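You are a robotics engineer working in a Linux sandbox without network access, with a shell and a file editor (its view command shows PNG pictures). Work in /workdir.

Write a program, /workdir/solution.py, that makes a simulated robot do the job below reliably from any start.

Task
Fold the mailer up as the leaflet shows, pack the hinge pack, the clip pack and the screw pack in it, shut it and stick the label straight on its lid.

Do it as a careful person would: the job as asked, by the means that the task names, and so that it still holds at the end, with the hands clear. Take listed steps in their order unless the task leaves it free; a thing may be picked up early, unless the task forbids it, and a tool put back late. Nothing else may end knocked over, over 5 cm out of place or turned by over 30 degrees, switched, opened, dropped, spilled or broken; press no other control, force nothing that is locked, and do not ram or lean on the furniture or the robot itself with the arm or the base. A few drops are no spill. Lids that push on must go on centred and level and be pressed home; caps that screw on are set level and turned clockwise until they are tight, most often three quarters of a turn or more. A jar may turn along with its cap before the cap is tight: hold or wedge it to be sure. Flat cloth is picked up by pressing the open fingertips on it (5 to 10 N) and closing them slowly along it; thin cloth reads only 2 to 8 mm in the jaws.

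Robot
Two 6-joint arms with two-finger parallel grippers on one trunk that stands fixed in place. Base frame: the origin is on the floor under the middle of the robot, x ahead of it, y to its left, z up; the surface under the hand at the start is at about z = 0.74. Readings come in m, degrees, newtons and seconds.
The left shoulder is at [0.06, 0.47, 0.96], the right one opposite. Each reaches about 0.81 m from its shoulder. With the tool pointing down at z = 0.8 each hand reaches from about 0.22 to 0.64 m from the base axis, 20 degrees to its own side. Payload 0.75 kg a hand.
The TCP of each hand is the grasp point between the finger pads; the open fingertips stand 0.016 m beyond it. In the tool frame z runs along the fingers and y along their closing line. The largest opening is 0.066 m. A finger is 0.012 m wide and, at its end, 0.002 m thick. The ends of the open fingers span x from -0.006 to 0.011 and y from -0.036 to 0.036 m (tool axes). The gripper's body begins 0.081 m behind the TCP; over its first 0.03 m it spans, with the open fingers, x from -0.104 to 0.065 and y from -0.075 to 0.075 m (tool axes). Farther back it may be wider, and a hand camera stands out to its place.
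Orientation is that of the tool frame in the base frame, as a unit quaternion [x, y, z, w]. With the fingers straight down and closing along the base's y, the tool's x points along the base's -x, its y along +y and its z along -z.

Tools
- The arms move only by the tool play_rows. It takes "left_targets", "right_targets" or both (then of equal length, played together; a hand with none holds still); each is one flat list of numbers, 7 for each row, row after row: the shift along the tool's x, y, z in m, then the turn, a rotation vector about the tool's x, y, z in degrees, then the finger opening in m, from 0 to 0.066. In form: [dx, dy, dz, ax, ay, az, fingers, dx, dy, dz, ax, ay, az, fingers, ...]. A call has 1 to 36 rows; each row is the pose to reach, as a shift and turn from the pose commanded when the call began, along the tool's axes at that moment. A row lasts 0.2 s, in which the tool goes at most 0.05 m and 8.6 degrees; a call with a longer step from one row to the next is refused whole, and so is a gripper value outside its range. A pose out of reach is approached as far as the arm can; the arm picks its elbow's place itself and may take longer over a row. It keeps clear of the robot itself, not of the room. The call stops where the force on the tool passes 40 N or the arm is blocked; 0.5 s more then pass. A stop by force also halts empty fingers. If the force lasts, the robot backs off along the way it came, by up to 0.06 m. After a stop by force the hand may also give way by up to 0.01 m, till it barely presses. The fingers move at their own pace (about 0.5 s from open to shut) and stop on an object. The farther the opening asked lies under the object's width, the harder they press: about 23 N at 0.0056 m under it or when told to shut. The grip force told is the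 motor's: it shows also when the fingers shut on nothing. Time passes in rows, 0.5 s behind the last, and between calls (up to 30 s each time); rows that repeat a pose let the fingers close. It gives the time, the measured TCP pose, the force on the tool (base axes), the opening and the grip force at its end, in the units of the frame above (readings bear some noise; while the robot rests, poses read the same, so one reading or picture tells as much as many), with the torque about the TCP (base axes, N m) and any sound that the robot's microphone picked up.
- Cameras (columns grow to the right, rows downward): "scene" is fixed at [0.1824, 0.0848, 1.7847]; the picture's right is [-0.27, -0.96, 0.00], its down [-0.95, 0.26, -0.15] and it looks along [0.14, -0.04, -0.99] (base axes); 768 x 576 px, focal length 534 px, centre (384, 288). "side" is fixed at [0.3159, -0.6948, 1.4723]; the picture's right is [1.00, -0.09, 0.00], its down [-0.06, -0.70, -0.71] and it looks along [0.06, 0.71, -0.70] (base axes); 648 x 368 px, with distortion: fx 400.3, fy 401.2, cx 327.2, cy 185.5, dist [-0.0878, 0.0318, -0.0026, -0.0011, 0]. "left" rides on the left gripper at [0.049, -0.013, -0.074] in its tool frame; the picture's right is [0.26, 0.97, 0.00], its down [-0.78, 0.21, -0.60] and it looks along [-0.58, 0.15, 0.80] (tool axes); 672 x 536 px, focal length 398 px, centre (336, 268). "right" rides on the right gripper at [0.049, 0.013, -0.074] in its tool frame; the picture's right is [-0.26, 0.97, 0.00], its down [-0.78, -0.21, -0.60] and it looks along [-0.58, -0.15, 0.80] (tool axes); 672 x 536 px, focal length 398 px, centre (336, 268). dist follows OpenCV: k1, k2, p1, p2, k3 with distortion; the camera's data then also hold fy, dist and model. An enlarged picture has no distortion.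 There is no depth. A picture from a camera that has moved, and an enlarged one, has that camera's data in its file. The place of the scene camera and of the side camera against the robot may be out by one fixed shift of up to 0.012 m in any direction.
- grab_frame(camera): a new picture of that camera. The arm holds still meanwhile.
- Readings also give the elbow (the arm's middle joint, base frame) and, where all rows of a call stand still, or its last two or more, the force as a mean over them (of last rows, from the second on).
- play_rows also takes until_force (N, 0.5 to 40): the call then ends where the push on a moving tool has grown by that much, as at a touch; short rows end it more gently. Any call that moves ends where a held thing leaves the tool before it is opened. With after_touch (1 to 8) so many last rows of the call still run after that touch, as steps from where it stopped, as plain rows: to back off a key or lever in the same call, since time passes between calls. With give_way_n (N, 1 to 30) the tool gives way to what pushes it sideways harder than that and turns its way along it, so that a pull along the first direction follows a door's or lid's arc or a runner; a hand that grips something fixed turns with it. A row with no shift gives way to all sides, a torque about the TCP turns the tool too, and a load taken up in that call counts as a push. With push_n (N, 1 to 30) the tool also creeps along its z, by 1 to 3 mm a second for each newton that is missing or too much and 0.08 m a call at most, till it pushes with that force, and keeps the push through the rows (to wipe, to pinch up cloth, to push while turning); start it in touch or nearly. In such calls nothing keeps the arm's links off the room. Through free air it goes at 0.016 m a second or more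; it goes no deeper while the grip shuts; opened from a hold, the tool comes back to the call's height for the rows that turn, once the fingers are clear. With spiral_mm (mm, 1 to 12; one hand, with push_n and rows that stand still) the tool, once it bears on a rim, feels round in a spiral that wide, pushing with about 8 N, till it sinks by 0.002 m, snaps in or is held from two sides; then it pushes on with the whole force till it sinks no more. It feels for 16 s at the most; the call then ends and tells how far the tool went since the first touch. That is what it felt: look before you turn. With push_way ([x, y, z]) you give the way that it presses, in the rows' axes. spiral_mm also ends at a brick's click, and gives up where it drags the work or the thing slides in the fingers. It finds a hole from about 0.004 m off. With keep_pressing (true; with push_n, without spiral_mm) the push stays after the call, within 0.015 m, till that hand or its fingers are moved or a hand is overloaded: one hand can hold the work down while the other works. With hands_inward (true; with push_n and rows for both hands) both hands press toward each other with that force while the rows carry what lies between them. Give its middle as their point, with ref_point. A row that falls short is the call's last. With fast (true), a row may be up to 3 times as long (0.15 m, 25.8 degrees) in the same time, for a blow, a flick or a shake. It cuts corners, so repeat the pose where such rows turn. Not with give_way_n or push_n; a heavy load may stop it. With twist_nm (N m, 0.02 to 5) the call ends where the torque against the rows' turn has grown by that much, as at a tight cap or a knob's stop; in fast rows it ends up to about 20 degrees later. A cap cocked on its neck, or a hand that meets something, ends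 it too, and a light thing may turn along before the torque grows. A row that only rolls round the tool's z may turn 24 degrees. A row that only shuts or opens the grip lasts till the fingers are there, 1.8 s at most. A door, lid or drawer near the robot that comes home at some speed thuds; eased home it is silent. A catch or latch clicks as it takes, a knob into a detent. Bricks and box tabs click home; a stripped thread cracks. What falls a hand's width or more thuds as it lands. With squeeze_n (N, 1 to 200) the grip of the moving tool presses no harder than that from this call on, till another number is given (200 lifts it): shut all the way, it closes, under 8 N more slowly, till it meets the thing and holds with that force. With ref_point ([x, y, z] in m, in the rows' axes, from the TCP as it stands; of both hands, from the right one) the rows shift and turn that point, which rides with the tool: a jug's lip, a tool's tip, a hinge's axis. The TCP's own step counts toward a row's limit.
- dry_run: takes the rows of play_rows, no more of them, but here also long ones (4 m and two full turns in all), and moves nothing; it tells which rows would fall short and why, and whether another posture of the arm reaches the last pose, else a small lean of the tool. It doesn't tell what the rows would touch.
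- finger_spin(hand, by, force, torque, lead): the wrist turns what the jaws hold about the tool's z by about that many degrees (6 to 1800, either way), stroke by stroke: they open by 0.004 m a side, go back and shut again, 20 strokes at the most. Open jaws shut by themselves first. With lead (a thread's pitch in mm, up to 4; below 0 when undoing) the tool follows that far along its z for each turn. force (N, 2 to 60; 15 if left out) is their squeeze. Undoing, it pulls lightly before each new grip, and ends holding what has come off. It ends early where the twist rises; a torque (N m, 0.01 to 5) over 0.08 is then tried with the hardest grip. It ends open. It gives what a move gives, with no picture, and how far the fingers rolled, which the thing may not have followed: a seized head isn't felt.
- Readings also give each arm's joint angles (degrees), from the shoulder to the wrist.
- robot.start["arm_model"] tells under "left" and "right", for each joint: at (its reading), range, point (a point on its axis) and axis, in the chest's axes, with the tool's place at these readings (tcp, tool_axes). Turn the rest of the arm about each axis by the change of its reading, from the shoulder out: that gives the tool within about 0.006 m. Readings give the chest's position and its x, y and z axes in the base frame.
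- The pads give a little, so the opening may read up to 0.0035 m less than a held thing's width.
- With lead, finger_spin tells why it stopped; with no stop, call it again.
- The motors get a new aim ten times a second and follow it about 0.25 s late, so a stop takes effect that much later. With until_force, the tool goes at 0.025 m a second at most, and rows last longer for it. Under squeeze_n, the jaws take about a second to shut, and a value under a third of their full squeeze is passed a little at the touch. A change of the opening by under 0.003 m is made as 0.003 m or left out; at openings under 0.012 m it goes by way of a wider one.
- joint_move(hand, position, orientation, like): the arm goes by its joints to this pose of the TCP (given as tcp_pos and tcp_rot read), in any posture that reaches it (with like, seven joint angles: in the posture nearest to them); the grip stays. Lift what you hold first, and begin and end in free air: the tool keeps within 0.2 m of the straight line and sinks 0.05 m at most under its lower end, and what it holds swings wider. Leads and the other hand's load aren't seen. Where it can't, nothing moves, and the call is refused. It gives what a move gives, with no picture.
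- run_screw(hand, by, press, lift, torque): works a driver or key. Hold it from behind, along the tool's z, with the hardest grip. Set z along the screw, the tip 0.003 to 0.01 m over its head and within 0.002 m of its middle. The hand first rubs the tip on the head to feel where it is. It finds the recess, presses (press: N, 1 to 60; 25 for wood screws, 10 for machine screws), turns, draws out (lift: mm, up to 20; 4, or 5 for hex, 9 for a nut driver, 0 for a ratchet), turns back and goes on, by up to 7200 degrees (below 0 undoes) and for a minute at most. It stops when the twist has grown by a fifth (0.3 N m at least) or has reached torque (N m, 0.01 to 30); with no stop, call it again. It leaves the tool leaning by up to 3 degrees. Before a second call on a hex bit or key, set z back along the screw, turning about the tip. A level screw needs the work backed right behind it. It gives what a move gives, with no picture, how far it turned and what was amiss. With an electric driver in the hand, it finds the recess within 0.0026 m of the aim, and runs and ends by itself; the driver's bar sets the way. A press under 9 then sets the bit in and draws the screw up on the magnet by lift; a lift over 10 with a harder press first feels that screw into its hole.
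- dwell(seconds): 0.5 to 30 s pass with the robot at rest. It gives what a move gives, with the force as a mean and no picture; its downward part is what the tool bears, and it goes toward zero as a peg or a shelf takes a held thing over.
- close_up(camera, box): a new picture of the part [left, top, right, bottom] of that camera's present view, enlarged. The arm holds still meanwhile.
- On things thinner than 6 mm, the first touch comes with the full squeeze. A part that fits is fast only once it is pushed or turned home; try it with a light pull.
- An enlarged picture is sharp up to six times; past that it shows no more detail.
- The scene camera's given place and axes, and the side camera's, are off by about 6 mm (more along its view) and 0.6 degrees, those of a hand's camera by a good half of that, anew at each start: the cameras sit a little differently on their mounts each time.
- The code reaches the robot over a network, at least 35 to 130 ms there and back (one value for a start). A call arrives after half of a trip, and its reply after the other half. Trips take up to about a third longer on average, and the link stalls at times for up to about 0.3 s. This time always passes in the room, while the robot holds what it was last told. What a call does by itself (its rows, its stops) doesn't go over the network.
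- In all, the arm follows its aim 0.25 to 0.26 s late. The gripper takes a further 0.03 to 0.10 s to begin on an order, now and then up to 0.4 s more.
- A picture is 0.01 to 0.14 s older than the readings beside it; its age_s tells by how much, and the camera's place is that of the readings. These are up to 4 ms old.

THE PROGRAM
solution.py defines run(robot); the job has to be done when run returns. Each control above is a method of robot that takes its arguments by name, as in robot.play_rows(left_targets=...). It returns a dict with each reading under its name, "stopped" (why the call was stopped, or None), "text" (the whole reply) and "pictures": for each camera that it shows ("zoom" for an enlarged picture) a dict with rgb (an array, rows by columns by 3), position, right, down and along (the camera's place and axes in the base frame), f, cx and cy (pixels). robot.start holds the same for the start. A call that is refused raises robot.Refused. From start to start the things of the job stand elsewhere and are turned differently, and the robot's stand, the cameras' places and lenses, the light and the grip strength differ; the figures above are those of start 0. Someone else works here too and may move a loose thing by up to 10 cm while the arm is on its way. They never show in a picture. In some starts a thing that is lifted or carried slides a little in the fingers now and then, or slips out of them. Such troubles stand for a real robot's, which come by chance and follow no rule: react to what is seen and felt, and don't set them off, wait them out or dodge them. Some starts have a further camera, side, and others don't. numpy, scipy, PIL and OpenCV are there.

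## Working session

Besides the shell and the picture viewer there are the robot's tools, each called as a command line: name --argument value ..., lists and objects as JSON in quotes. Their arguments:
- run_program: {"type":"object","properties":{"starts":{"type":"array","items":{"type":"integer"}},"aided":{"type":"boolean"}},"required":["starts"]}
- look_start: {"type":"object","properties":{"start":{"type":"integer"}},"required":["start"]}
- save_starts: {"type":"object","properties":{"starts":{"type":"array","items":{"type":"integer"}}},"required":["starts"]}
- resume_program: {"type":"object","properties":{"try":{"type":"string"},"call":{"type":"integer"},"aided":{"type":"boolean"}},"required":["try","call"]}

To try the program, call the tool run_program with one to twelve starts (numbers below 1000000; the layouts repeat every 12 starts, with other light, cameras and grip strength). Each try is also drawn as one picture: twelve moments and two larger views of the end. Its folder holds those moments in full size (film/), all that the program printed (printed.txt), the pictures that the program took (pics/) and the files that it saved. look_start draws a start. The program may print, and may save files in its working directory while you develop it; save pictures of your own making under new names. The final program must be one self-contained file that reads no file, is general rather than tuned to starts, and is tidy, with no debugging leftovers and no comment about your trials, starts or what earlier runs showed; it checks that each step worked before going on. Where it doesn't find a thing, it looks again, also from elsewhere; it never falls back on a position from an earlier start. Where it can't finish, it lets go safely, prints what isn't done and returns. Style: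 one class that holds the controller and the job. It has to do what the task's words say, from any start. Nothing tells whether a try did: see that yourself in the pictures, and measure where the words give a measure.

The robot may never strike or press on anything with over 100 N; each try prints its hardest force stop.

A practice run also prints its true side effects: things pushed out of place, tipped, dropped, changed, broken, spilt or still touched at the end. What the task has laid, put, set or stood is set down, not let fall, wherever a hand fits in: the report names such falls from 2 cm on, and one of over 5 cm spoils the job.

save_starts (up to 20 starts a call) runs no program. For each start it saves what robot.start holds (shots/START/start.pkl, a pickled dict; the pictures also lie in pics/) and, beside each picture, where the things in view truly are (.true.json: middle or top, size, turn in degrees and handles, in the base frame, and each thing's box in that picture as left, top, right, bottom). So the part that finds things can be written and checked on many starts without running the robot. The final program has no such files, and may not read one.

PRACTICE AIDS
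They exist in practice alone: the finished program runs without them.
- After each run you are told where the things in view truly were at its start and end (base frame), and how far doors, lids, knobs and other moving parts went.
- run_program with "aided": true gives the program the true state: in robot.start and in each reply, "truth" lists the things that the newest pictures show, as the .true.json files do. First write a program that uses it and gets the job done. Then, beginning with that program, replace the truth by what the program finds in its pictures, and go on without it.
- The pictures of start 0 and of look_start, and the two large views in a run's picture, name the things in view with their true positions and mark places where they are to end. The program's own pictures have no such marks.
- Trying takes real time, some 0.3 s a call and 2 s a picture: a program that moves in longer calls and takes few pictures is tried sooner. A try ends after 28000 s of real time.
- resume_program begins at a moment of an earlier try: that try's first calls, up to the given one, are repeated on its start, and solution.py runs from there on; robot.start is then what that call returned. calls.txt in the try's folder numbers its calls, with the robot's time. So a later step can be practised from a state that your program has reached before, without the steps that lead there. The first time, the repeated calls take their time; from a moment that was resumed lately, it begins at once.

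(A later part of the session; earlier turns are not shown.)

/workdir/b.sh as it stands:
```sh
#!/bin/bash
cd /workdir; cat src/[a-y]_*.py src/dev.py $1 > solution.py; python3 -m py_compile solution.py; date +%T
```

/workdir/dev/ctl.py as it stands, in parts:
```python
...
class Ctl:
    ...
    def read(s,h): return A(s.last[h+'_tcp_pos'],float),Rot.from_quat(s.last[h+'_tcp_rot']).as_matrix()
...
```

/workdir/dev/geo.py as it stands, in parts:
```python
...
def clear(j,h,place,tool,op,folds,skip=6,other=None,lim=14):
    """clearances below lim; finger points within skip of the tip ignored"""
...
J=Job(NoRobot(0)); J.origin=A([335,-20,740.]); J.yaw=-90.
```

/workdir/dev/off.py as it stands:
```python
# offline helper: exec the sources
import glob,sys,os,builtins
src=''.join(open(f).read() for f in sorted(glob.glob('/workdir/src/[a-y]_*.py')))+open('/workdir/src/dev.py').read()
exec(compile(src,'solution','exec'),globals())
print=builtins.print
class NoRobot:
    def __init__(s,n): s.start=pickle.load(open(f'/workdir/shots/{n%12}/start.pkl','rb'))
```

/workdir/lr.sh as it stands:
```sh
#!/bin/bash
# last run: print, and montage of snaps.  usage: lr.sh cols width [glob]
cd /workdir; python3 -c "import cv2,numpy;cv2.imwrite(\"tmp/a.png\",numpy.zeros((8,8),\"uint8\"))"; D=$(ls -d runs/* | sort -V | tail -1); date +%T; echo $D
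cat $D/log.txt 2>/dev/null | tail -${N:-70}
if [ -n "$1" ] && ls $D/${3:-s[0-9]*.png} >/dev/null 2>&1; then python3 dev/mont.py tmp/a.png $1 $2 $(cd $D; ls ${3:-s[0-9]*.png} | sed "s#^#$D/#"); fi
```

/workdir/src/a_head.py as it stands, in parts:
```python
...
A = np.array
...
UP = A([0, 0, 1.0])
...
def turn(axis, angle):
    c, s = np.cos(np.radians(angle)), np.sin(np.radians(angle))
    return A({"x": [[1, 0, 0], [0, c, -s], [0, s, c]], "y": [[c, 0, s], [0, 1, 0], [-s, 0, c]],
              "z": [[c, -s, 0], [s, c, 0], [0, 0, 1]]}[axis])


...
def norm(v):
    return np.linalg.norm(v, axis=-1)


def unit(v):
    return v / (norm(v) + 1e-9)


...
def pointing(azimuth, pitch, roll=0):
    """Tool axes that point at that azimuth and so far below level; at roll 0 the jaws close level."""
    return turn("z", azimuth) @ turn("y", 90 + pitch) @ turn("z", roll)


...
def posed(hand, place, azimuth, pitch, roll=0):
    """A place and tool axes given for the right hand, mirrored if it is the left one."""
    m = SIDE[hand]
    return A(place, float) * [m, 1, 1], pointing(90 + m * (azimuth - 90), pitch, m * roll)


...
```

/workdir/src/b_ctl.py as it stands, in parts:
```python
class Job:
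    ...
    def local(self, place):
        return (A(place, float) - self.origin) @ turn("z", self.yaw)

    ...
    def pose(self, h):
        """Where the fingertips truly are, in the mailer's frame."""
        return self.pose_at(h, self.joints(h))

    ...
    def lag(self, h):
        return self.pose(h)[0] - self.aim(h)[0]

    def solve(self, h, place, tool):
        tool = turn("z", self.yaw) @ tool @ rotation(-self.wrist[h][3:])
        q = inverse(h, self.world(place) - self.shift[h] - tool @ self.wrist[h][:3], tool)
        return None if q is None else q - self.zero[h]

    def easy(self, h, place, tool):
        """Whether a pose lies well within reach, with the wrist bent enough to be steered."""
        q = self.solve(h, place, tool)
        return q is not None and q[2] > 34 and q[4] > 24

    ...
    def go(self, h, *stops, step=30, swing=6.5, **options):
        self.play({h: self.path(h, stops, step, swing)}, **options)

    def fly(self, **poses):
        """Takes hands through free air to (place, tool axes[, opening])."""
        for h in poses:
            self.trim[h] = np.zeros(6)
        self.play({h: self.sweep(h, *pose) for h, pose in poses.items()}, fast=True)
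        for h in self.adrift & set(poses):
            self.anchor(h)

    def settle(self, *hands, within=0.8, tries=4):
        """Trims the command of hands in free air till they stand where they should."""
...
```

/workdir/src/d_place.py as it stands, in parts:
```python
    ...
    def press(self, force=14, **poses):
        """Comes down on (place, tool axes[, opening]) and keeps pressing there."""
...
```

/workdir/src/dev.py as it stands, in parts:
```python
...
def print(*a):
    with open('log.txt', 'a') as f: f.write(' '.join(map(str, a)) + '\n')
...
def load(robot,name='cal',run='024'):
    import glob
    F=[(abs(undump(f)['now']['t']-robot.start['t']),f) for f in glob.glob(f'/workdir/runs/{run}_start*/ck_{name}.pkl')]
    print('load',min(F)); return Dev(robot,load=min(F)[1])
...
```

```bash
cd /workdir && for r in 045 046 047 048; do echo "=== $r"; cat runs/${r}_start4/log.txt | head -40; done; cat dev/geo.py dev/sim.py; cat dev/mont.py
```

```text
=== 045
load (0.0999999999999659, '/workdir/runs/044_start4/ck_brought.pkl')
332.3 None [0.441, -0.129, 0.767] [0.457, -0.118, 0.848]
358.1 None [0.441, -0.129, 0.767] [0.457, -0.118, 0.848]
383.7 None [0.441, -0.129, 0.767] [0.457, -0.118, 0.848]
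crank 6.5 -0.5 1.5 [-15.89  15.12 -13.26]
Traceback (most recent call last):
  File "solution.py", line 986, in run
    try: main(robot)
         ~~~~^^^^^^^
  File "solution.py", line 1019, in main
    j.raise_front(135); look(j,'front','front')
    ~~~~~~~~~~~~~^^^^^
  File "solution.py", line 910, in raise_front
    self.crank("left", *posed("left", (-33, -109, 0), 90, 82, 90), 55, 45, 6.5 + attempt)
    ~~~~~~~~~~^^^^^^^^^^^^^^^^^^^^^^^^^^^^^^^^^^^^^^^^^^^^^^^^^^^^^^^^^^^^^^^^^^^^^^^^^^^
  File "solution.py", line 872, in crank
    raise Trouble("a flap slipped off the finger")
<run_path>.Trouble: a flap slipped off the finger

=== 046
load (0.0999999999999659, '/workdir/runs/044_start4/ck_brought.pkl')
   248 t=335.7 r p=[79.9 23.7  9.9] e=[-0.1 -0.3 -1.1] F=[0. 0. 0.] op=0
   249 t=336.4 r p=[79.8 23.4 11.2] e=[-0.2 -0.6  0.2] F=[0. 0. 0.] op=0
   250 t=338.4 r p=[79.2 23.8  2.8] e=[-0.8 -0.2 -0.2] F=[  0.   0. -22.] op=0
   251 t=339.4 r p=[79.2 23.2  2.5] e=[-0.8 -0.8 -0.5] F=[ -1.  -4. -22.] op=0
   253 t=343.1 l p=[ 32.6 -86.2   8.8] e=[-0.4 -0.9 -1.8] F=[0. 0. 0.] op=66 | r p=[79.2 22.8  2.5] e=[-0.8 -1.2 -0.5] F=[ -1.  -4. -22.] op=0
   254 t=343.9 l p=[ 32.8 -85.8   9.8] e=[-0.2 -0.5 -0.8] F=[0. 0. 0.] op=66 | r p=[79.2 22.8  2.5] e=[-0.8 -1.2 -0.5] F=[ -1.  -4. -22.] op=0
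   255 t=344.7 l p=[ 31.5 -84.9   9.9] e=[-1.5  0.4 -0.7] F=[0. 0. 0.] op=66 | r p=[79.2 22.8  2.5] e=[-0.8 -1.2 -0.5] F=[ -1.  -4. -22.] op=0
   256 t=345.5 l p=[ 34.4 -85.5  12.8] e=[ 1.4 -0.2  2.2] F=[0. 0. 0.] op=66 | r p=[79.2 22.7  2.5] e=[-0.8 -1.3 -0.5] F=[ -1.  -4. -22.] op=0
   257 t=346.3 l p=[ 33.2 -83.3  12.2] e=[0.2 2.1 1.6] F=[0. 0. 0.] op=66 | r p=[79.2 22.7  2.5] e=[-0.8 -1.3 -0.5] F=[ -1.  -4. -22.] op=0
   258 t=347.7 l p=[ 32.7 -84.2   3.9] e=[-0.3  0.1 -0.7] F=[ 0.  0. -4.] op=66 | r p=[79.2 22.6  2.5] e=[-0.8 -1.4 -0.5] F=[ -1.  -4. -22.] op=0
   259 t=349.0 l p=[ 31.8 -76.6   4.7] e=[-1.2 -0.3  0.8] F=[ 0.   3.  -1.5] op=66 | r p=[79.3 22.7  2.5] e=[-0.7 -1.3 -0.5] F=[ -1.  -4. -22.] op=0
   260 t=350.0 l p=[ 31.8 -76.6   4.7] e=[-1.2 -0.3  0.7] F=[ 0.  3. -5.] op=66 | r p=[79.3 22.7  2.5] e=[-0.7 -1.3 -0.5] F=[ -1.  -4. -22.] op=0
   261 t=351.0 l p=[ 32.6 -76.5   5.4] e=[-0.4 -0.2  1.5] F=[1.5 6.  0. ] op=66 | r p=[79.5 22.8  2.3] e=[-0.5 -1.2 -0.7] F=[ -1.  -4. -22.] op=0
   262 t=355.1 l p=[ 30.3 -66.8  34. ] e=[-2.7 -6.6 -8.8] F=[ 1.5  5.1 -3.4] op=66 | r p=[79.7 23.3  2.3] e=[-0.3 -0.7 -0.7] F=[ -1.  -4. -22.] op=0
  more 10.9 1.4
   263 t=356.1 l p=[ 30.4 -63.9  38.3] e=[-2.6 -3.7 -4.5] F=[ 1.5  6.  -2.4] op=66 | r p=[80.  23.   2.6] e=[ 0.  -1.  -0.4] F=[ -1.  -4. -22.] op=0
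  more 5.8 2.1
   264 t=357.2 l p=[ 30.5 -55.3  48.4] e=[-2.5  4.9  5.6] F=[ 1.5  6.5 -1.9] op=66 | r p=[80.  23.1  2.6] e=[ 0.  -0.9 -0.4] F=[ -1.  -4. -22.] op=0
  more -7.5 1.2
   265 t=358.1 l p=[ 29.5 -33.9  60.4] e=[-3.5 26.3 17.6] F=[ 1.5  5.9 -2.6] op=66 | r p=[79.9 22.9  2.8] e=[-0.1 -1.1 -0.2] F=[ -1.  -4. -22.] op=0
  more -30.9 -2.7
   266 t=359.1 l p=[ 29.1 -40.3  57.2] e=[-3.9 19.9 14.4] F=[ 1.5  3.2 -5.3] op=66 | r p=[80.  22.8  2.7] e=[ 0.  -1.2 -0.3] F=[ -1.  -4. -22.] op=0
  more -24.1 -5.7
   267 t=360.1 l p=[ 33.9 -54.1  49. ] e=[0.9 6.1 6.2] F=[ 1.5  1.2 -7.5] op=66 | r p=[79.9 22.7  2.8] e=[-0.1 -1.3 -0.2] F=[ -1.  -4. -22.] op=0
crank 6 -0.7 -0.2 [0.85 6.14 6.18]
   268 t=361.3 l p=[ 34.4 -80.   43.7] e=[ 1.4 -1.8  0.9] F=[0. 0. 0.] op=66 | r p=[79.9 22.7  2.8] e=[-0.1 -1.3 -0.2] F=[ -1.  -4. -22.] op=0
  ## cranked box [-5.  4.  1.] 0 tilt 0  bw=78 fw=36 lid=1 Rbe=-1 Rfe=1
   271 t=363.5 l p=[ 23.6 -79.5  10.8] e=[-0.9 -0.3  0.1] F=[0. 0. 0.] op=66 | r p=[79.9 22.6  2.8] e=[-0.1 -1.4 -0.2] F=[ -1.  -4. -22.] op=0
   272 t=364.3 l p=[ 23.7 -79.5   8.2] e=[-0.8 -0.3 -2.4] F=[0. 0. 0.] op=66 | r p=[79.9 22.6  2.8] e=[-0.1 -1.4 -0.2] F=[ -1.  -4. -22.] op=0
   273 t=365.0 l p=[ 25.3 -77.9  11. ] e=[0.8 1.4 0.3] F=[0. 0. 0.] op=66 | r p=[79.9 22.6  2.8] e=[-0.1 -1.4 -0.2] F=[ -1.  -4. -22.] op=0
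   274 t=365.8 l p=[ 24.1 -80.   11.4] e=[-0.4 -0.8  0.7] F=[0. 0. 0.] op=66 | r p=[79.9 22.6  2.8] e=[-0.1 -1.4 -0.2] F=[ -1.  -4. -22.] op=0
   275 t=366.6 l p=[ 23.7 -79.5  10. ] e=[-0.8 -0.3 -0.7] F=[0. 0. 0.] op=66 | r p=[79.9 22.6  2.8] e=[-0.1 -1.4 -0.2] F=[ -1.  -4. -22.] op=0
   276 t=367.7 l p=[ 24.  -67.5   9.5] e=[-0.5 -1.2 -1.2] F=[0. 0. 0.] op=66 | r p=[79.9 22.5  2.8] e=[-0.1 -1.5 -0.2] F=[ -1.  -4. -22.] op=0
   277 t=373.1 l p=[22.4  2.8 41.1] e=[-0.5 -0.3 -2. ] F=[ 0.   2.3 -2.3] op=66 | r p=[79.8 22.5  2.8] e=[-0.2 -1.5 -0.2] F=[ -1.  -4. -22.] op=0
held t=380.7 l p=[22.5  3.6 40.8] err=[-0.4  0.5 -2.3] rot=[ 0.4  0.2 -0.6] op=65.9
  ##  box [-5.  5.  1.] -2 tilt 0  bw=78 fw=136 Lfe=-3 lid=1 Rbe=-1 Rfe=-3
   280 t=383.1 l p=[ 23.3 -35.7  40.7] e=[-1.2  0.4 -0.8] F=[0. 0. 0.] op=66 | r p=[79.7 22.2  2.6] e=[-0.3 -1.8 -0.4] F=[ -1.  -4. -22.] op=0
   281 t=384.1 l p=[ 24.7 -40.7  90.1] e=[ 0.2  0.4 -1.3] F=[0. 0. 0.] op=66 | r p=[79.7 22.1  2.6] e=[-0.3 -1.9 -0.4] F=[ -1.  -4. -22.] op=0
   282 t=386.1 r p=[77.9 22.7 13.2] e=[-2.1 -1.3  0.2] F=[0. 0. 0.] op=0
=== 047
load (0.0999999999999659, '/workdir/runs/044_start4/ck_brought.pkl')
crank 6 -0.3 1.1 [-12.71  28.98   3.17]
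Traceback (most recent call last):
  File "solution.py", line 1049, in run
    try: main(robot)
         ~~~~^^^^^^^
  File "solution.py", line 1080, in main
    j.raise_front(142); look(j,'front','front'); j.check('front')
    ~~~~~~~~~~~~~^^^^^
  File "solution.py", line 918, in raise_front
    self.crank("left", *posed("left", (-33, -109, 0), 90, 82, 90), 55, 48, 6 + attempt, 2.2, A([0.25, 0, 0]))
    ~~~~~~~~~~^^^^^^^^^^^^^^^^^^^^^^^^^^^^^^^^^^^^^^^^^^^^^^^^^^^^^^^^^^^^^^^^^^^^^^^^^^^^^^^^^^^^^^^^^^^^^^^
  File "solution.py", line 879, in crank
    raise Trouble("a flap slipped off the finger")
<run_path>.Trouble: a flap slipped off the finger

=== 048
load (0.0999999999999659, '/workdir/runs/044_start4/ck_brought.pkl')
Traceback (most recent call last):
  File "solution.py", line 1052, in run
    try: main(robot)
         ~~~~^^^^^^^
  File "solution.py", line 1083, in main
    j.raise_front(142); look(j,'front','front'); j.check('front')
    ~~~~~~~~~~~~~^^^^^
  File "solution.py", line 921, in raise_front
    self.crank("left", *posed("left", (-33, -109, 0), 90, 82, 90), 55, 48, 7, 2.0, A([0.15, 0, 0]))
    ~~~~~~~~~~^^^^^^^^^^^^^^^^^^^^^^^^^^^^^^^^^^^^^^^^^^^^^^^^^^^^^^^^^^^^^^^^^^^^^^^^^^^^^^^^^^^^^
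  File "solution.py", line 877, in crank
    self.go(h, *stops)
    ~~~~~~~^^^^^^^^^^^
  File "solution.py", line 430, in go
    self.play({h: self.path(h, stops, step, swing)}, **options)
    ~~~~~~~~~^^^^^^^^^^^^^^^^^^^^^^^^^^^^^^^^^^^^^^^^^^^^^^^^^^
  File "solution.py", line 1025, in play
    try: super().play(plans,*a,**k)
         ~~~~~~~~~~~~^^^^^^^^^^^^^^
  File "solution.py", line 427, in play
    raise Trouble(reply["stopped"] or "a hand fell short of its way")
<run_path>.Trouble: a hand fell short of its way

exec(open('/workdir/dev/off.py').read())
HAND_HULL=HAND
from functools import lru_cache
def boxpts(x,y,z,d=7):
    g=[np.linspace(a,b,max(2,int(abs(b-a)/d)+1)) for a,b in (x,y,z)]
    P=np.stack(np.meshgrid(*g,indexing='ij'),-1); m=np.ones(P.shape[:3],bool); m[1:-1,1:-1,1:-1]=False
    return P[m]
BODY={'rail':boxpts((-35,20),(-76,76),(-97,-125)),'cam':boxpts((30,64),(-24,24),(-82,-112)),'d405':np.vstack([boxpts((-104,-60),(-22,22),(-97,-150)),boxpts((-115,-30),(-22,22),(-125,-160))]),
      'body':boxpts((-38,38),(-32,32),(-125,-250),10)}
@lru_cache(None)
def cloud(op):
    c=Job.finger_points(op,np.r_[0,1.5,3:90:3]); c[...,1]=c[...,1].clip(-op/2-36,op/2+36); c[...,0]=c[...,0].clip(-32,20)
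    P=[];L=[]
    for k,nm in ((0,'f-'),(1,'f+')):
        for u in (0,.25,.5,.75,1):
            for v in (0,.25,.5,.75,1):
                if u in (0,1) or v in (0,1):
                    p=(c[:,k,0,0]*(1-u)+c[:,k,1,0]*u)*(1-v)+(c[:,k,0,1]*(1-u)+c[:,k,1,1]*u)*v
                    P.append(p); L+=[f'{nm}{-z:.0f}' for z in p[:,2]]
    for n,p in BODY.items(): P.append(p); L+=[n]*len(p)
    return np.vstack(P),A(L)
def polydist(p,poly):
    a=poly; b=np.roll(poly,-1,0); d=b-a; ok=norm(d)>1e-6; a,d,b=a[ok],d[ok],b[ok]
    r=p[:,None]-a; t=((r*d).sum(-1)/(d*d).sum(-1)).clip(0,1); dist=norm(r-t[...,None]*d).min(1)
    cross=((a[:,1]>p[:,None,1])!=(b[:,1]>p[:,None,1]))&(p[:,None,0]<a[:,0]+d[:,0]*(p[:,None,1]-a[:,1])/(d[:,1]+1e-12))
    return np.where(cross.sum(1)%2==1,0,dist)
def nm(k): return k if isinstance(k,str) else k[0].replace(' ear','E')+'LR'[k[1]>0]
def clear(j,h,place,tool,op,folds,skip=6,other=None,lim=14):
    """clearances below lim; finger points within skip of the tip ignored"""
    P,L=cloud(round(op)); keep=-P[:,2]>=skip; L=L[keep]; P=P[keep]@tool.T+place; out={}
    def note(n,d):
        i=d.argmin()
        if d[i]<lim: out[n]=(round(float(d[i]),1),str(L[i]))
    for k,(ax,sh,poly) in panels(folds).items():
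        q=(P-sh)@ax; near=abs(q[:,2]-1.5)<lim+2
        if ax[2,2]>.9999 and abs(sh[2])<.01: continue
        d=np.full(len(P),99.)
        if near.any(): d[near]=np.hypot(polydist(q[near,:2],poly),q[near,2]-1.5)-1.5
        note(nm(k),d)
    note('table',P[:,2]+np.where(np.char.startswith(L,'f'),lim-1,-3))
    W=j.world(P)
    note('stand',np.hypot((W[:,0]-180).clip(0),(W[:,2]-833).clip(0)))
    note('leaflet',(615+(W[:,2]-740)*.45-W[:,0])*.9+(abs(W[:,1])-260).clip(0))
    note('feeder',np.sqrt((W[:,1]+255).clip(0)**2+(W[:,2]-818).clip(0)**2+(325-W[:,0]).clip(0)**2))
    note('packs',np.hypot((175-W[:,1]).clip(0),(W[:,2]-757).clip(0))+6)
    if other is not None:
        Q=cloud(round(other[2]))[0]@other[1].T+other[0]; note('hand',cKDTree(Q).query(P)[0]-15)
    q=j.solve(h,A(place,float),tool)
    if q is None: out['REACH']=(-99,'')
    else:
        m=np.minimum(q-JOINT_MIN,JOINT_MAX-q); m[2]=q[2]-22; 
        if m.min()<8: out['joint']=(round(float(m.min()),1),int(m.argmin()))
        if abs(q[4])<15: out['sing']=(round(abs(q[4])),'')
    return out,q
def draw(j,hands,folds,eye=(300,-500,400),at=(0,20,50),f=900,size=(520,420)):
    eye=A(eye,float); z=A(at)-eye; z/=norm(z); x=np.cross(z,[0,1e-3,1]); x/=norm(x); R=np.c_[x,np.cross(z,x),z]
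    pr=lambda P:(lambda q:(q[:,:2]/q[:,2:]*f+A(size)/2,q[:,2]))((P-eye)@R)
    im=np.full((size[1],size[0],3),235,np.uint8); items=[]
    for k,(ax,sh,poly) in panels(folds).items():
        u,d=pr(np.c_[poly,np.full(len(poly),1.5)]@ax.T+sh); s=.6+.4*abs(ax[:,2]@[.3,-.5,.8])
        items.append((d.mean()+(1e3 if ax[2,2]>.999 else 0),u,(110*s,170*s,220*s)))
    for place,tool,op in hands:
        P,L=cloud(round(op)); G=A([l[:2] for l in L])
        for g in set(G):
            u,d=pr(P[G==g]@tool.T+place); items.append((d.mean(),cv2.convexHull(u.astype(np.float32))[:,0],(90,90,90) if g[0]=='f' else (170,150,150)))
    for d,u,c in sorted(items,key=lambda t:-t[0]):
        u=np.round(u).astype(np.int32); o=im.copy(); cv2.fillPoly(o,[u],c); im=cv2.addWeighted(o,.8,im,.2,0); cv2.polylines(im,[u],True,(0,0,0),1,cv2.LINE_AA)
    return im
def sheet(ims,cols=3,path='/workdir/tmp/a.png'):
    ims=ims+[ims[0]*0]*(-len(ims)%cols); cv2.imwrite(path,np.vstack([np.hstack(ims[i:i+cols]) for i in range(0,len(ims),cols)]))
J=Job(NoRobot(0)); J.origin=A([335,-20,740.]); J.yaw=-90.
exec(open('/workdir/dev/geo.py').read())
class Sim(Job):
    """kinematic dry run: prints low clearances per call"""
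    lim=9; verbose=0
    def __init__(s,x=380,folds=None):
        super().__init__(NoRobot(0)); s.origin=A([x,-15,740.]); s.yaw=-90.; s.folds={**dict.fromkeys(list(PANELS)[1:],0.),**(folds or {})}; s.moving=(); s.on=False; s.t=0
        s.adrift=set(); s.park(*HANDS); s.on=True
    def call(s,name,**a): s.t+=a.get('seconds',0); return {'stopped':None,'text':''}
    def joints(s,h): return s.goal[h] if h in s.goal else super().joints(h)
    def opening(s,h): return s.grip[h]
    def ang(s,*a): pass
    def show(s,*a): pass
    def snap(s,*a,**k): pass
    def drag(s,*a,**k):
        on=s.on; s.on=False; super().drag(*a,**k); s.on=on
    def fold(s,h,panel,*a,**k):
        s.moving=(nm(panel),); super().fold(h,panel,*a,**k); s.moving=()
    def play(s,plans,ways=None,**o):
        import inspect
        who='<'.join(f'{f.function}:{f.lineno}' if f.function not in('go','fly') else f.function for f in inspect.stack()[1:4])
        worst={}; n=max(map(len,plans.values())); s.t+=.2*n+.6
        for k in range(n):
            for h,p in plans.items(): s.goal[h],s.grip[h],s.push[h]=p[min(k,len(p)-1)]
            if not s.on: continue
            for h in plans:
                q=s.goal[h]; c,_=clear(s,h,*s.aim(h),s.grip[h],s.folds,skip=14,other=(*s.aim(OTHER[h]),s.grip[OTHER[h]]),lim=s.lim+6)
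                for x in ('sing','joint','REACH'): c.pop(x,0)
                c={a:v for a,v in c.items() if (v[0]<s.lim or a in('stand','leaflet','hand')) and not(a in s.moving)}
                if q[4]<24: c['q4']=(round(q[4]),'')
                m=np.minimum(q-JOINT_MIN,JOINT_MAX-q); m[2]=q[2]-24
                if m.min()<7: c['joint']=(round(m.min()),int(m.argmin()))
                for a,v in c.items():
                    if v[0]<worst.get((h[0],a),(99,))[0]: worst[h[0],a]=(*v,f'{k+1}/{n}')
        if worst or s.verbose: print(who,' '.join(f'{h}:{a}={v[0]}({v[1]},{v[2]})' for (h,a),v in worst.items()), *([s.goal[h].round() for h in plans] if s.verbose or 1 else []))
import sys,cv2,numpy as np,glob,os
# usage: mont.py out cols width files...
out,cols,w=sys.argv[1],int(sys.argv[2]),int(sys.argv[3]); ims=[]
for f in sys.argv[4:]:
    im=cv2.imread(f); h=w*3//4; s=min(w/im.shape[1],h/im.shape[0]); im=cv2.resize(im,None,fx=s,fy=s,interpolation=cv2.INTER_AREA)
    c=np.zeros((h,w,3),np.uint8); c[:im.shape[0],:im.shape[1]]=im[:h,:w]; cv2.putText(c,os.path.basename(f)[:-4],(4,16),0,.55,(0,255,255),2); ims.append(c)
while len(ims)%cols: ims.append(np.zeros_like(ims[0]))
cv2.imwrite(out,np.vstack([np.hstack(ims[i:i+cols]) for i in range(0,len(ims),cols)]))
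```

View /workdir/start0/pics/000_scene.png

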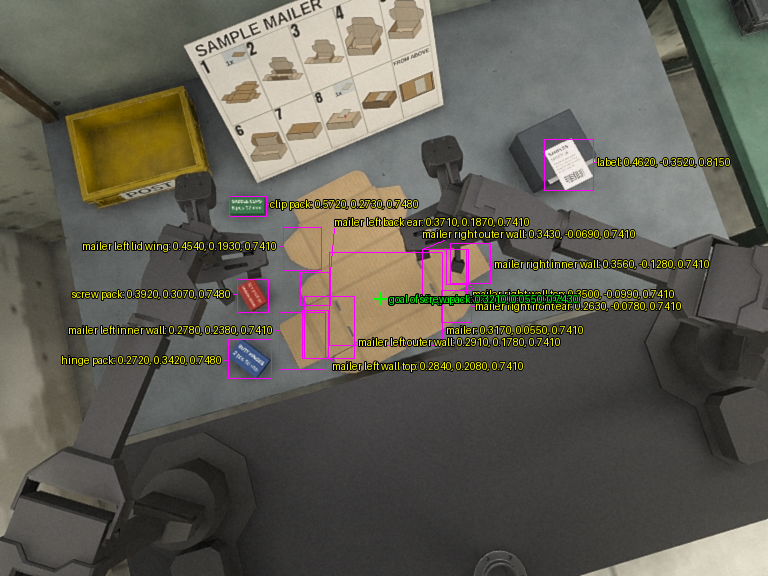

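```bash
cd /workdir && cat > dev/e19.py <<'EOF'
def main(robot):
    j=load(robot,'brought','044'); s=j; h='left'
    s.press(22, right=(A([80, 24, 3.0]), pointing(170, 45, 90)))
    s.go("right", (None, None, None, A([-1, -5, -22])))
    edge,tool=posed("left", (-33, -109, 0), 90, 82, 90); radius=55; force=6.5; aside=A([.2,0,0]); lift=2.2
    across = tool[:, 1] * np.sign(tool[2, 1])
    edge, inward = edge + 33 * across, unit(across * [1, 1, 0])
    def rep(tag):
        a=s.angle('front wall'); p,R=s.pose(h); tip=p-33*R[:,1]*np.sign(R[2,1]); m=s.T['mailer']
        a=s.T['mailer front wall']['now']; r=np.radians(a)
        d=tip[1:]-[-54,1.5]; rad=A([-np.cos(r),np.sin(r)]); tan=A([np.sin(r),np.cos(r)])
        print(tag,'t',s.now['t'],'a',a,'tip',tip.round(2),'rad',round(d@rad,2),'tan',round(d@tan,2),'lag',s.lag(h).round(1),'box',s.local(A(m['centre'])*1000).round(1),m['yaw'],'R',s.pose('right')[0].round(1))
    s.fly(**{h: (edge - 9 * inward + 30 * UP, tool, 66)})
    s.go(h, (edge - 9 * inward + 6 * UP,), step=13)
    s.settle(h, within=1.2)
    s.go(h, (edge - 8 * inward,), (None, None, None, -4 * UP), step=3); rep('down')
    foot = edge + s.lag(h)[2] * UP
    s.go(h, *[(foot - 8 * (1 - u) * inward, None, None, 3 * u * inward - 1.5 * UP) for u in (0.25, 0.5, 0.75, 1)]); rep('in')
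    s.go(h, (None, None, None, 3 * inward - 5 * UP), (None,)); rep('seat')
    s.go(h, (None, None, None, force * (inward + aside) - 4 * UP)); rep('load')
    s.go(h, (None, None, None, force * (inward + aside))); rep('free')
    met=s.lag(h)@inward
    for deg in (2,4,6,8,10,10,10,13,16,19,22,25,28,31,34,37):
        a=np.radians(deg)
        radial, along = np.cos(a) * inward - np.sin(a) * UP, np.cos(a) * UP + np.sin(a) * inward
        s.go(h,(foot + (max(met, 0) + radius) * inward - radius * radial, None, None, force * (radial + aside) + lift * min(4 * a, 1) * along)); rep(deg)
        if s.lag(h)@radial>10: break
EOF
./b.sh dev/e19.py
```

```text
08:19:27
```

resume_program --try "044_start4" --call 246 --aided true

```text
start 4: the program ran to its end; ended at 365 s after 53 calls; force stops 0; side effects: pk mailer is still touched; pk mailer front is still touched; picture: runs/049_start4/film.png
truly, at the start (base frame, m): mailer middle [0.445, 0.052, 0.741], turned 132.0 degrees; hinge pack middle [0.326, 0.297, 0.748], turned 48.0 degrees; mailer inside top [0.442, 0.049, 0.743], turned 132.0 degrees; clip pack middle [0.466, 0.257, 0.748], turned -32.0 degrees; screw pack middle [0.52, 0.369, 0.748], turned -151.0 degrees; label middle [0.499, -0.4, 0.815], turned -89.0 degrees; mailer right inner wall middle [0.32, 0.191, 0.741], turned to 0.0 degrees (shut 90.0, open 0.0); mailer right wall top middle [0.34, 0.169, 0.741], turned to 0.0 degrees (shut 90.0, open 0.0); mailer lid middle [0.324, -0.056, 0.741], turned to -0.0 degrees (shut 90.0, open 0.0); mailer right outer wall middle [0.361, 0.146, 0.741], turned to -0.0 degrees (shut 90.0, open 0.0); mailer back wall middle [0.384, -0.002, 0.741], turned to -0.0 degrees (shut 90.0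, open 0.0); mailer right front ear middle [0.425, 0.194, 0.741], turned to -0.0 degrees (shut 90.0, open 0.0); mailer left lid wing middle [0.395, -0.136, 0.741], turned to 0.0 degrees (shut 90.0, open 0.0); mailer tuck flap middle [0.268, -0.107, 0.741], turned to -0.0 degrees (shut 90.0, open 0.0); mailer left back ear middle [0.464, -0.09, 0.741], turned to 0.0 degrees (shut 90.0, open 0.0); mailer right lid wing middle [0.252, 0.023, 0.741], turned to 0.0 degrees (shut 90.0, open 0.0)
truly, at the end (base frame, m): mailer middle [0.385, -0.011, 0.741], turned -92.0 degrees; hinge pack middle [0.326, 0.297, 0.748], turned 48.0 degrees; mailer inside top [0.389, -0.012, 0.743], turned -92.0 degrees; clip pack middle [0.466, 0.257, 0.748], turned -32.0 degrees; screw pack middle [0.52, 0.369, 0.748], turned -151.0 degrees; label middle [0.499, -0.4, 0.815], turned -89.0 degrees; mailer right outer wall middle [0.38, -0.137, 0.742], turned to 0.0 degrees (shut 90.0, open 0.0); mailer front wall middle [0.306, -0.008, 0.754], turned to 26.7 degrees (shut 90.0, open 0.0); mailer right back ear middle [0.44, -0.132, 0.767], turned to -1.2 degrees (shut 90.0, open 0.0); mailer right wall top middle [0.378, -0.168, 0.742], turned to 0.1 degrees (shut 90.0, open 0.0); mailer right front ear middle [0.303, -0.127, 0.753], turned to 0.6 degrees (shut 90.0, open 0.0); mailer right inner wall middle [0.377, -0.198, 0.742], turned to 0.0 degrees (shut 90.0, open 0.0); mailer back wall middle [0.444, -0.014, 0.769], turned to 78.0 degrees (shut 90.0, open 0.0); mailer right lid wing middle [0.456, -0.121, 0.848], turned to 0.1 degrees (shut 90.0, open 0.0); mailer lid middle [0.46, -0.014, 0.847], turned to 0.8 degrees (shut 90.0, open 0.0); mailer left front ear middle [0.312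, 0.11, 0.753], turned to 0.0 degrees (shut 90.0, open 0.0)
truly, parts that move: mailer right inner wall turns from 90 (shut) to 0 (open) degrees: 0 at the start, 0 to 0 on the way, 0 at the end; mailer right wall top turns from 90 (shut) to 0 (open) degrees: 0 at the start, 0 to 0.1 on the way, 0.1 at the end; mailer lid turns from 90 (shut) to 0 (open) degrees: -0 at the start, -0 to 0.8 on the way, 0.8 at the end; mailer right outer wall turns from 90 (shut) to 0 (open) degrees: -0 at the start, -0 to -0 on the way, 0 at the end; mailer back wall turns from 90 (shut) to 0 (open) degrees: -0 at the start, -0 to 78.1 on the way, 78 at the end; mailer right front ear turns from 90 (shut) to 0 (open) degrees: -0 at the start, -0 to 0.6 on the way, 0.6 at the end; mailer left lid wing turns from 90 (shut) to 0 (open) degrees: 0 at the start, 0 to 12.7 on the way, 12.7 at the end; mailer tuck flap turns from 90 (shut) to 0 (open) degrees: -0 at the start, -0 to 0.1 on the way, 0.1 at the end
```

```bash
cd /workdir && N=90 ./lr.sh
```

```text
08:20:51
runs/049_start4
load (0.0999999999999659, '/workdir/runs/044_start4/ck_brought.pkl')
down t 347.4 a 0.1 tip [  32.6  -116.32   -0.48] rad 62.32 tan -2.09 lag [-0.6  0.7 -0.6] box [-5.   2.   1.1] -90.0 R [79.3 21.2  2.8]
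in t 348.8 a 0.1 tip [  30.67 -109.23   -0.35] rad 55.23 tan -1.95 lag [-1.5 -0.3  0.6] box [-5.   2.   1.1] -90.0 R [79.4 21.2  2.7]
seat t 349.9 a 0.1 tip [  30.61 -109.15   -0.47] rad 55.15 tan -2.07 lag [-1.6 -0.2  0.5] box [-5.   2.   1.1] -90.0 R [79.4 21.2  2.7]
load t 350.7 a 0.2 tip [  30.65 -109.02   -0.4 ] rad 55.01 tan -2.09 lag [-1.  -0.2  1.1] box [-5.   2.   1.1] -90.0 R [79.5 21.3  2.7]
free t 351.6 a 0.2 tip [  30.72 -108.91   -0.42] rad 54.91 tan -2.12 lag [-0.8 -0.1  1.3] box [-5.   2.   1.1] -90.0 R [79.5 21.3  2.6]
2 t 352.4 a 0.3 tip [  30.65 -108.85   -0.53] rad 54.84 tan -2.32 lag [-0.8 -0.1 -0.7] box [-5.   2.   1.1] -90.0 R [79.5 21.3  2.6]
4 t 353.2 a 0.4 tip [  30.38 -108.63   -0.38] rad 54.61 tan -2.26 lag [-1.  -0.  -2.4] box [-5.   2.   1.1] -90.0 R [79.6 21.5  2.7]
6 t 354.0 a 0.7 tip [  29.89 -108.4    -0.15] rad 54.38 tan -2.31 lag [-1.5  0.  -4. ] box [-5.   3.   1.1] -90.0 R [79.6 21.6  2.7]
8 t 354.9 a 1.5 tip [  29.54 -108.12    0.84] rad 54.08 tan -2.08 lag [-1.8  0.1 -4.9] box [-5.   3.   1.1] -90.0 R [79.7 21.7  2.7]
10 t 355.7 a 3.1 tip [  29.55 -107.93    2.54] rad 53.91 tan -1.88 lag [-1.8 -0.  -5.1] box [-5.   3.   1.1] -91.0 R [79.7 21.8  2.7]
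10 t 356.5 a 3.5 tip [  29.41 -107.73    2.85] rad 53.71 tan -1.93 lag [-1.9  0.2 -4.8] box [-5.   3.   1.1] -91.0 R [79.8 21.8  2.7]
10 t 357.4 a 3.8 tip [  29.21 -107.53    3.05] rad 53.52 tan -2.0 lag [-2.1  0.4 -4.6] box [-5.   4.   1.1] -91.0 R [79.8 21.8  2.7]
13 t 358.2 a 5.4 tip [  29.09 -107.09    4.33] rad 53.12 tan -2.18 lag [-2.2  0.2 -6.1] box [-5.   4.   1.1] -91.0 R [79.9 22.   2.7]
16 t 359.1 a 7.8 tip [  28.9  -106.8     6.63] rad 53.0 tan -2.08 lag [-2.3 -0.2 -6.6] box [-5.   4.   1.1] -91.0 R [80.  22.   2.7]
19 t 360.0 a 10.0 tip [  28.78 -106.44    8.93] rad 52.93 tan -1.79 lag [-2.6 -0.7 -6.9] box [-5.   4.   1.1] -91.0 R [80.  22.1  2.7]
22 t 360.8 a 12.0 tip [  27.75 -105.16   11.02] rad 52.02 tan -1.32 lag [-3.5 -0.5 -7.6] box [-5.   5.   1.1] -92.0 R [80.1 22.3  2.7]
25 t 361.6 a 13.8 tip [  27.35 -104.86   12.62] rad 52.05 tan -1.33 lag [-3.9 -1.3 -8.6] box [-5.1  6.   1.1] -92.0 R [80.1 22.4  2.7]
28 t 362.5 a 15.3 tip [  26.95 -104.1    14.07] rad 51.64 tan -1.1 lag [-4.2 -1.8 -9.8] box [-5.1  6.   1.1] -92.0 R [80.1 22.5  2.7]
31 t 363.3 a 21.5 tip [  26.75 -102.25   19.24] rad 51.4 tan -1.18 lag [-4.4 -1.4 -7.1] box [-5.1  6.   1.1] -92.0 R [80.2 22.5  2.7]
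34 t 364.2 a 24.7 tip [  26.76 -100.85   22.57] rad 51.37 tan -0.44 lag [-4.4 -1.5 -6.2] box [-5.1  6.   1.1] -92.0 R [80.3 22.6  2.6]
37 t 365.0 a 26.6 tip [ 26.61 -99.77  24.08] rad 51.04 tan -0.3 lag [-4.5 -2.2 -6.9] box [-5.1  7.   1.1] -92.0 R [80.3 22.6  2.6]
```

```bash
cd /workdir && cat dev/off.py && cat > tmp/s1.py <<'EOF'
exec(open('/workdir/dev/geo.py').read())
J.origin=A([380,-15,740.])
F={'back':82,'front':0}
rng=np.random.default_rng(0)
res=[]
def crankposes(x,pitch,roll):
    tool=pointing(90,pitch,roll); across=tool[:,1]*np.sign(tool[2,1]); out=[]
    for a in (0,45):
        r=np.radians(a); out.append((A([x,-54-55*np.cos(r),55*np.sin(r)])+33*across,tool,66))
    return out
import time; t0=time.time()
while time.time()-t0<100:
    x=rng.choice([-60,-45,-30,-22,22,30,45,60]); pitch=rng.choice([76,82])
    p=A([rng.uniform(-20,90),rng.uniform(-20,40),3]); az=rng.uniform(100,200); pt=rng.uniform(35,85); roll=rng.choice([0,180,90,-90,45,135,-135]); op=rng.choice([40,66]) if roll in(0,180) else 0
    tool=pointing(az,pt,roll)
    tips=[p+k*op/2*tool[:,1] for k in(-1,1)]
    if any(abs(t[0])>92 or abs(t[1])>46 for t in tips): continue
    if not J.easy('right',p,tool): continue
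    cop=(22*p[:2]-2.3*A([x,-109]))/19.7; u=(cop/[98,54]+1)/2
    w=A([u[0]*u[1],u[0]*(1-u[1]),(1-u[0])*u[1],(1-u[0])*(1-u[1])])*19.7; C=A([(98,54),(98,-54),(-98,54),(-98,-54)])
    cap=.35*(w*norm(C-p[:2])).sum()*0+.35*min((w*norm(C-c)).sum() for c in [*C,p[:2]])+ 11*.8*op
    mom=abs(6.5*(p[0]-x))
    sc=cap-mom
    if len(res)>25 and sc<res[25][0]: continue
    ok=True
    for o in crankposes(x,pitch,-90):
        c,q=clear(J,'right',p,tool,op,F,skip=14,other=o,lim=12)
        if any(v[0]<(5 if k in('hand',) else 10) for k,v in c.items()): ok=False;break
    if ok: res.append((round(sc),round(cap),round(mom),x,pitch,p.round(),round(az),round(pt),roll,op,q.round())); res.sort(key=lambda r:-r[0])
for r in res[:25]: print(*r)
EOF
python3 tmp/s1.py
```

```text
# offline helper: exec the sources
import glob,sys,os,builtins
src=''.join(open(f).read() for f in sorted(glob.glob('/workdir/src/[a-y]_*.py')))+open('/workdir/src/dev.py').read()
exec(compile(src,'solution','exec'),globals())
print=builtins.print
class NoRobot:
    def __init__(s,n): s.start=pickle.load(open(f'/workdir/shots/{n%12}/start.pkl','rb'))
-25 499 525 -22 82 [59. -6.  3.] 174 47 -135 0 [ 40.  38. 111.  96.  28.  94.]
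-51 500 551 -22 82 [ 63. -13.   3.] 174 44 -90 0 [ 39.  38. 114. 104.  31. 129.]
-73 775 848 -60 76 [ 70. -14.   3.] 160 71 180 40 [ 48.  36. 102.  16.  26. 145.]
-106 736 842 -60 82 [ 70. -20.   3.] 174 80 180 40 [ 49.  39.  94.   9.  40. 139.]
-162 707 870 -60 82 [ 74. -20.   3.] 175 77 180 40 [ 48.  37.  97.  14.  35. 133.]
-283 437 720 -45 82 [66. -6.  3.] 149 43 90 0 [ 47.  36. 120. 160.  25. -79.]
-295 363 658 -30 76 [71.  1.  3.] 163 43 90 0 [ 40.  38. 117. 123.  28. -60.]
-332 351 683 -22 76 [ 83. -16.   3.] 188 56 -90 0 [ 38.  37. 107.  61.  33. 159.]
-342 455 797 -60 76 [63. -7.  3.] 126 73 135 0 [ 53.  37.  98. -10.  29. 161.]
-361 329 690 -22 76 [84. -5.  3.] 165 48 90 0 [ 40.  36. 117. 108.  24. -48.]
-377 316 693 -30 76 [77.  3.  3.] 157 43 90 0 [ 42.  37. 119. 135.  26. -67.]
-395 322 716 -22 76 [88. -7.  3.] 188 72 -135 0 [ 43.  37.  98.  25.  37. 150.]
-411 332 743 -30 76 [ 84. -17.   3.] 184 71 -135 0 [ 44.  36. 101.  28.  33. 152.]
-420 418 838 -60 76 [ 69. -16.   3.] 126 81 90 0 [ 53.  39.  92.  -4.  40. 110.]
-429 324 753 -30 82 [ 86. -17.   3.] 180 65 -135 0 [ 42.  35. 106.  42.  28. 142.]
-456 340 796 -45 82 [77. -3.  3.] 135 72 135 0 [ 51.  35. 102.  -5.  24. 145.]
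-461 394 855 -60 76 [72. -6.  3.] 133 75 90 0 [ 51.  37.  98.  -4.  31. 102.]
-470 249 720 -30 76 [81.  8.  3.] 162 44 -90 0 [ 39.  37. 117. 122.  28. 120.]
-477 385 863 -60 76 [73. -6.  3.] 113 47 90 0 [  61.   37.  115. -105.   26. -133.]
-483 392 875 -60 76 [75. -8.  3.] 118 70 90 0 [ 54.  36. 102. -20.  26. 133.]
-494 388 881 -60 76 [76. -9.  3.] 109 69 45 0 [ 56.  36. 102. -27.  28. 105.]
-531 377 908 -60 76 [ 80. -12.   3.] 150 72 -135 0 [  49.   35.  104.    8.   24. -153.]
-548 347 895 -60 76 [78. -5.  3.] 108 64 45 0 [ 57.  36. 105. -41.  25. 120.]
-552 237 789 -60 76 [61. 25.  3.] 107 43 90 0 [  60.   41.  108. -101.   30. -134.]
-576 329 905 -60 82 [ 79. -19.   3.] 144 80 135 0 [ 51.  37.  97.   1.  37. 131.]
```

```bash
cd /workdir && cat > tmp/s1.py <<'EOF'
exec(open('/workdir/dev/geo.py').read())
import sys,time
J.origin=A([380,-15,740.])
F={'back':82,'front':0}
rng=np.random.default_rng(int(sys.argv[1]))
def crankposes(x,pitch,lean):
    tool=turn('y',-lean)@pointing(90,pitch,-90); across=tool[:,1]*np.sign(tool[2,1]); out=[]
    for a in (0,32):
        r=np.radians(a); out.append((A([x,-54-55*np.cos(r),55*np.sin(r)])+33*across,tool,66))
    return out
def ev(v,lean,pitch):
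    x,px,py,az,pt,roll=v
    if abs(x)<20 or abs(x)>90 or abs(px)>90 or abs(py)>44: return -1e3,{}
    p=A([px,py,3]); tool=pointing(az,pt,roll); q=J.solve('right',p,tool)
    if q is None: return -1e3,{}
    pen=max(0,25-q[4]); C={}
    for o in crankposes(x,pitch,lean):
        c,q=clear(J,'right',p,tool,0,F,skip=14,other=o,lim=12); C.update(c)
        pen+=sum(max(0,(-2 if k=='hand' else 9)-v[0]) for k,v in c.items())
        ql=J.solve('left',*o[:2]); pen+=50 if ql is None else max(0,25-ql[4])
    return -100*abs(px-x)/(py+109)-3*pen-0.1*abs(px),C
for lean,pitch in ((0,82),(8,80),(15,80),(0,75)):
  for rep in range(2):
    t0=time.time(); best=(-1e9,)
    for _ in range(40):
        v=A([rng.uniform(20,70),rng.uniform(40,90),rng.uniform(0,40),rng.uniform(130,200),rng.uniform(35,60),rng.uniform(-180,180)]); s,c=ev(v,lean,pitch)
        if s>best[0]: best=(s,v,c)
    while time.time()-t0<14:
        v=best[1]+rng.normal(size=6)*[5,5,5,5,3,10]*rng.choice([.3,1,2]); s,c=ev(v,lean,pitch)
        if s>best[0]: best=(s,v,c)
    print(lean,pitch,round(best[0],1),best[1].round(),best[2],J.solve('right',A([*best[1][1:3],3]),pointing(*best[1][3:])).round())
EOF
python3 tmp/s1.py 1 > tmp/o1 & python3 tmp/s1.py 2 > tmp/o2; wait; cat tmp/o1 tmp/o2
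```

```text
0 82 -48.1 [ 30.  71.  -9. 170.  45.  -6.] {'wingR': (9.9, 'rail'), 'table': (10.5, 'cam'), 'hand': (-1.0, 'd405')} [  39.   37.  115.  108.   30. -147.]
0 82 -8.5 [ 67.  69.  24. 174.  44.  93.] {'lid': (10.2, 'rail'), 'backER': (10.6, 'f-78'), 'wingR': (9.6, 'rail'), 'table': (11.9, 'rail'), 'hand': (-1.6, 'rail')} [ 35.  41. 107.  93.  33. -39.]
8 80 -28.0 [ 55.  81.  20. 175.  44.  12.] {'lid': (9.5, 'd405'), 'wingR': (9.0, 'f-78'), 'table': (9.2, 'cam'), 'hand': (3.5, 'rail')} [  34.   40.  109.   93.   33. -121.]
8 80 -22.7 [ 60.  78.  12. 177.  43. -86.] {'backER': (9.6, 'cam'), 'wingR': (9.1, 'cam'), 'table': (9.3, 'rail'), 'hand': (-1.1, 'd405')} [ 34.  40. 110.  94.  36. 137.]
15 80 -12.5 [ 40.  48.   4. 171.  45. 111.] {'lid': (9.4, 'rail'), 'backER': (9.3, 'd405'), 'wingR': (10.0, 'rail'), 'table': (9.7, 'rail'), 'hand': (6.9, 'cam')} [ 40.  40. 108. 100.  28. -23.]
15 80 -11.0 [ 72.  76.   1. 170.  43. -93.] {'wingR': (11.4, 'cam'), 'table': (9.0, 'rail'), 'hand': (-0.2, 'rail')} [ 38.  38. 115. 110.  32. 122.]
0 75 -7.0 [ 69.  69.  26. 172.  42.  90.] {'backER': (10.5, 'f-78'), 'wingR': (11.1, 'f+78'), 'table': (9.4, 'rail'), 'hand': (8.6, 'cam')} [ 35.  41. 108.  99.  33. -47.]
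0 75 -15.3 [ 49.  61.  20. 163.  44.  94.] {'wingR': (9.8, 'd405'), 'table': (11.1, 'rail'), 'hand': (5.0, 'cam')} [ 40.  39. 111. 115.  26. -48.]
0 82 -79.6 [ 66.  66.  -4. 132.  42. -56.] {'table': (10.4, 'rail'), 'hand': (-14.1, 'f-87')} [  55.   37.  120. -158.   25.  112.]
0 82 -76.7 [ 40.  41.  31.  92.  58. 107.] {'hand': (-13.9, 'rail')} [  60.   45.   88.  -46.   39. -160.]
8 80 -32.0 [ 42.  74.  21. 172.  43. -85.] {'backER': (9.4, 'cam'), 'wingR': (9.1, 'cam'), 'table': (9.9, 'rail'), 'hand': (0.6, 'd405')} [ 35.  40. 110. 100.  32. 138.]
8 80 -9.3 [ 65.  67.  18. 169.  45.  96.] {'wingR': (9.4, 'd405'), 'hand': (4.3, 'rail')} [ 37.  39. 109. 100.  28. -38.]
15 80 -30.2 [ 53.  84.  41. 130.  41.  53.] {'table': (9.0, 'rail'), 'hand': (-1.3, 'rail')} [  48.   38.  117. -166.   25. -134.]
15 80 -7.1 [ 71.  71.  29. 159.  43.  90.] {'table': (10.5, 'rail'), 'hand': (5.0, 'cam')} [ 39.  39. 113. 122.  26. -57.]
0 75 -7.7 [ 76.  76.  10. 184.  45.  95.] {'wingR': (9.2, 'd405'), 'hand': (6.1, 'rail')} [ 34.  41. 105.  80.  38. -34.]
0 75 -7.2 [ 68.  68.  -0. 190.  45. 107.] {'lid': (9.8, 'rail'), 'backER': (11.0, 'd405'), 'wingR': (9.4, 'rail'), 'table': (9.0, 'rail'), 'hand': (9.6, 'cam')} [ 34.  43. 102.  76.  42. -22.]
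```

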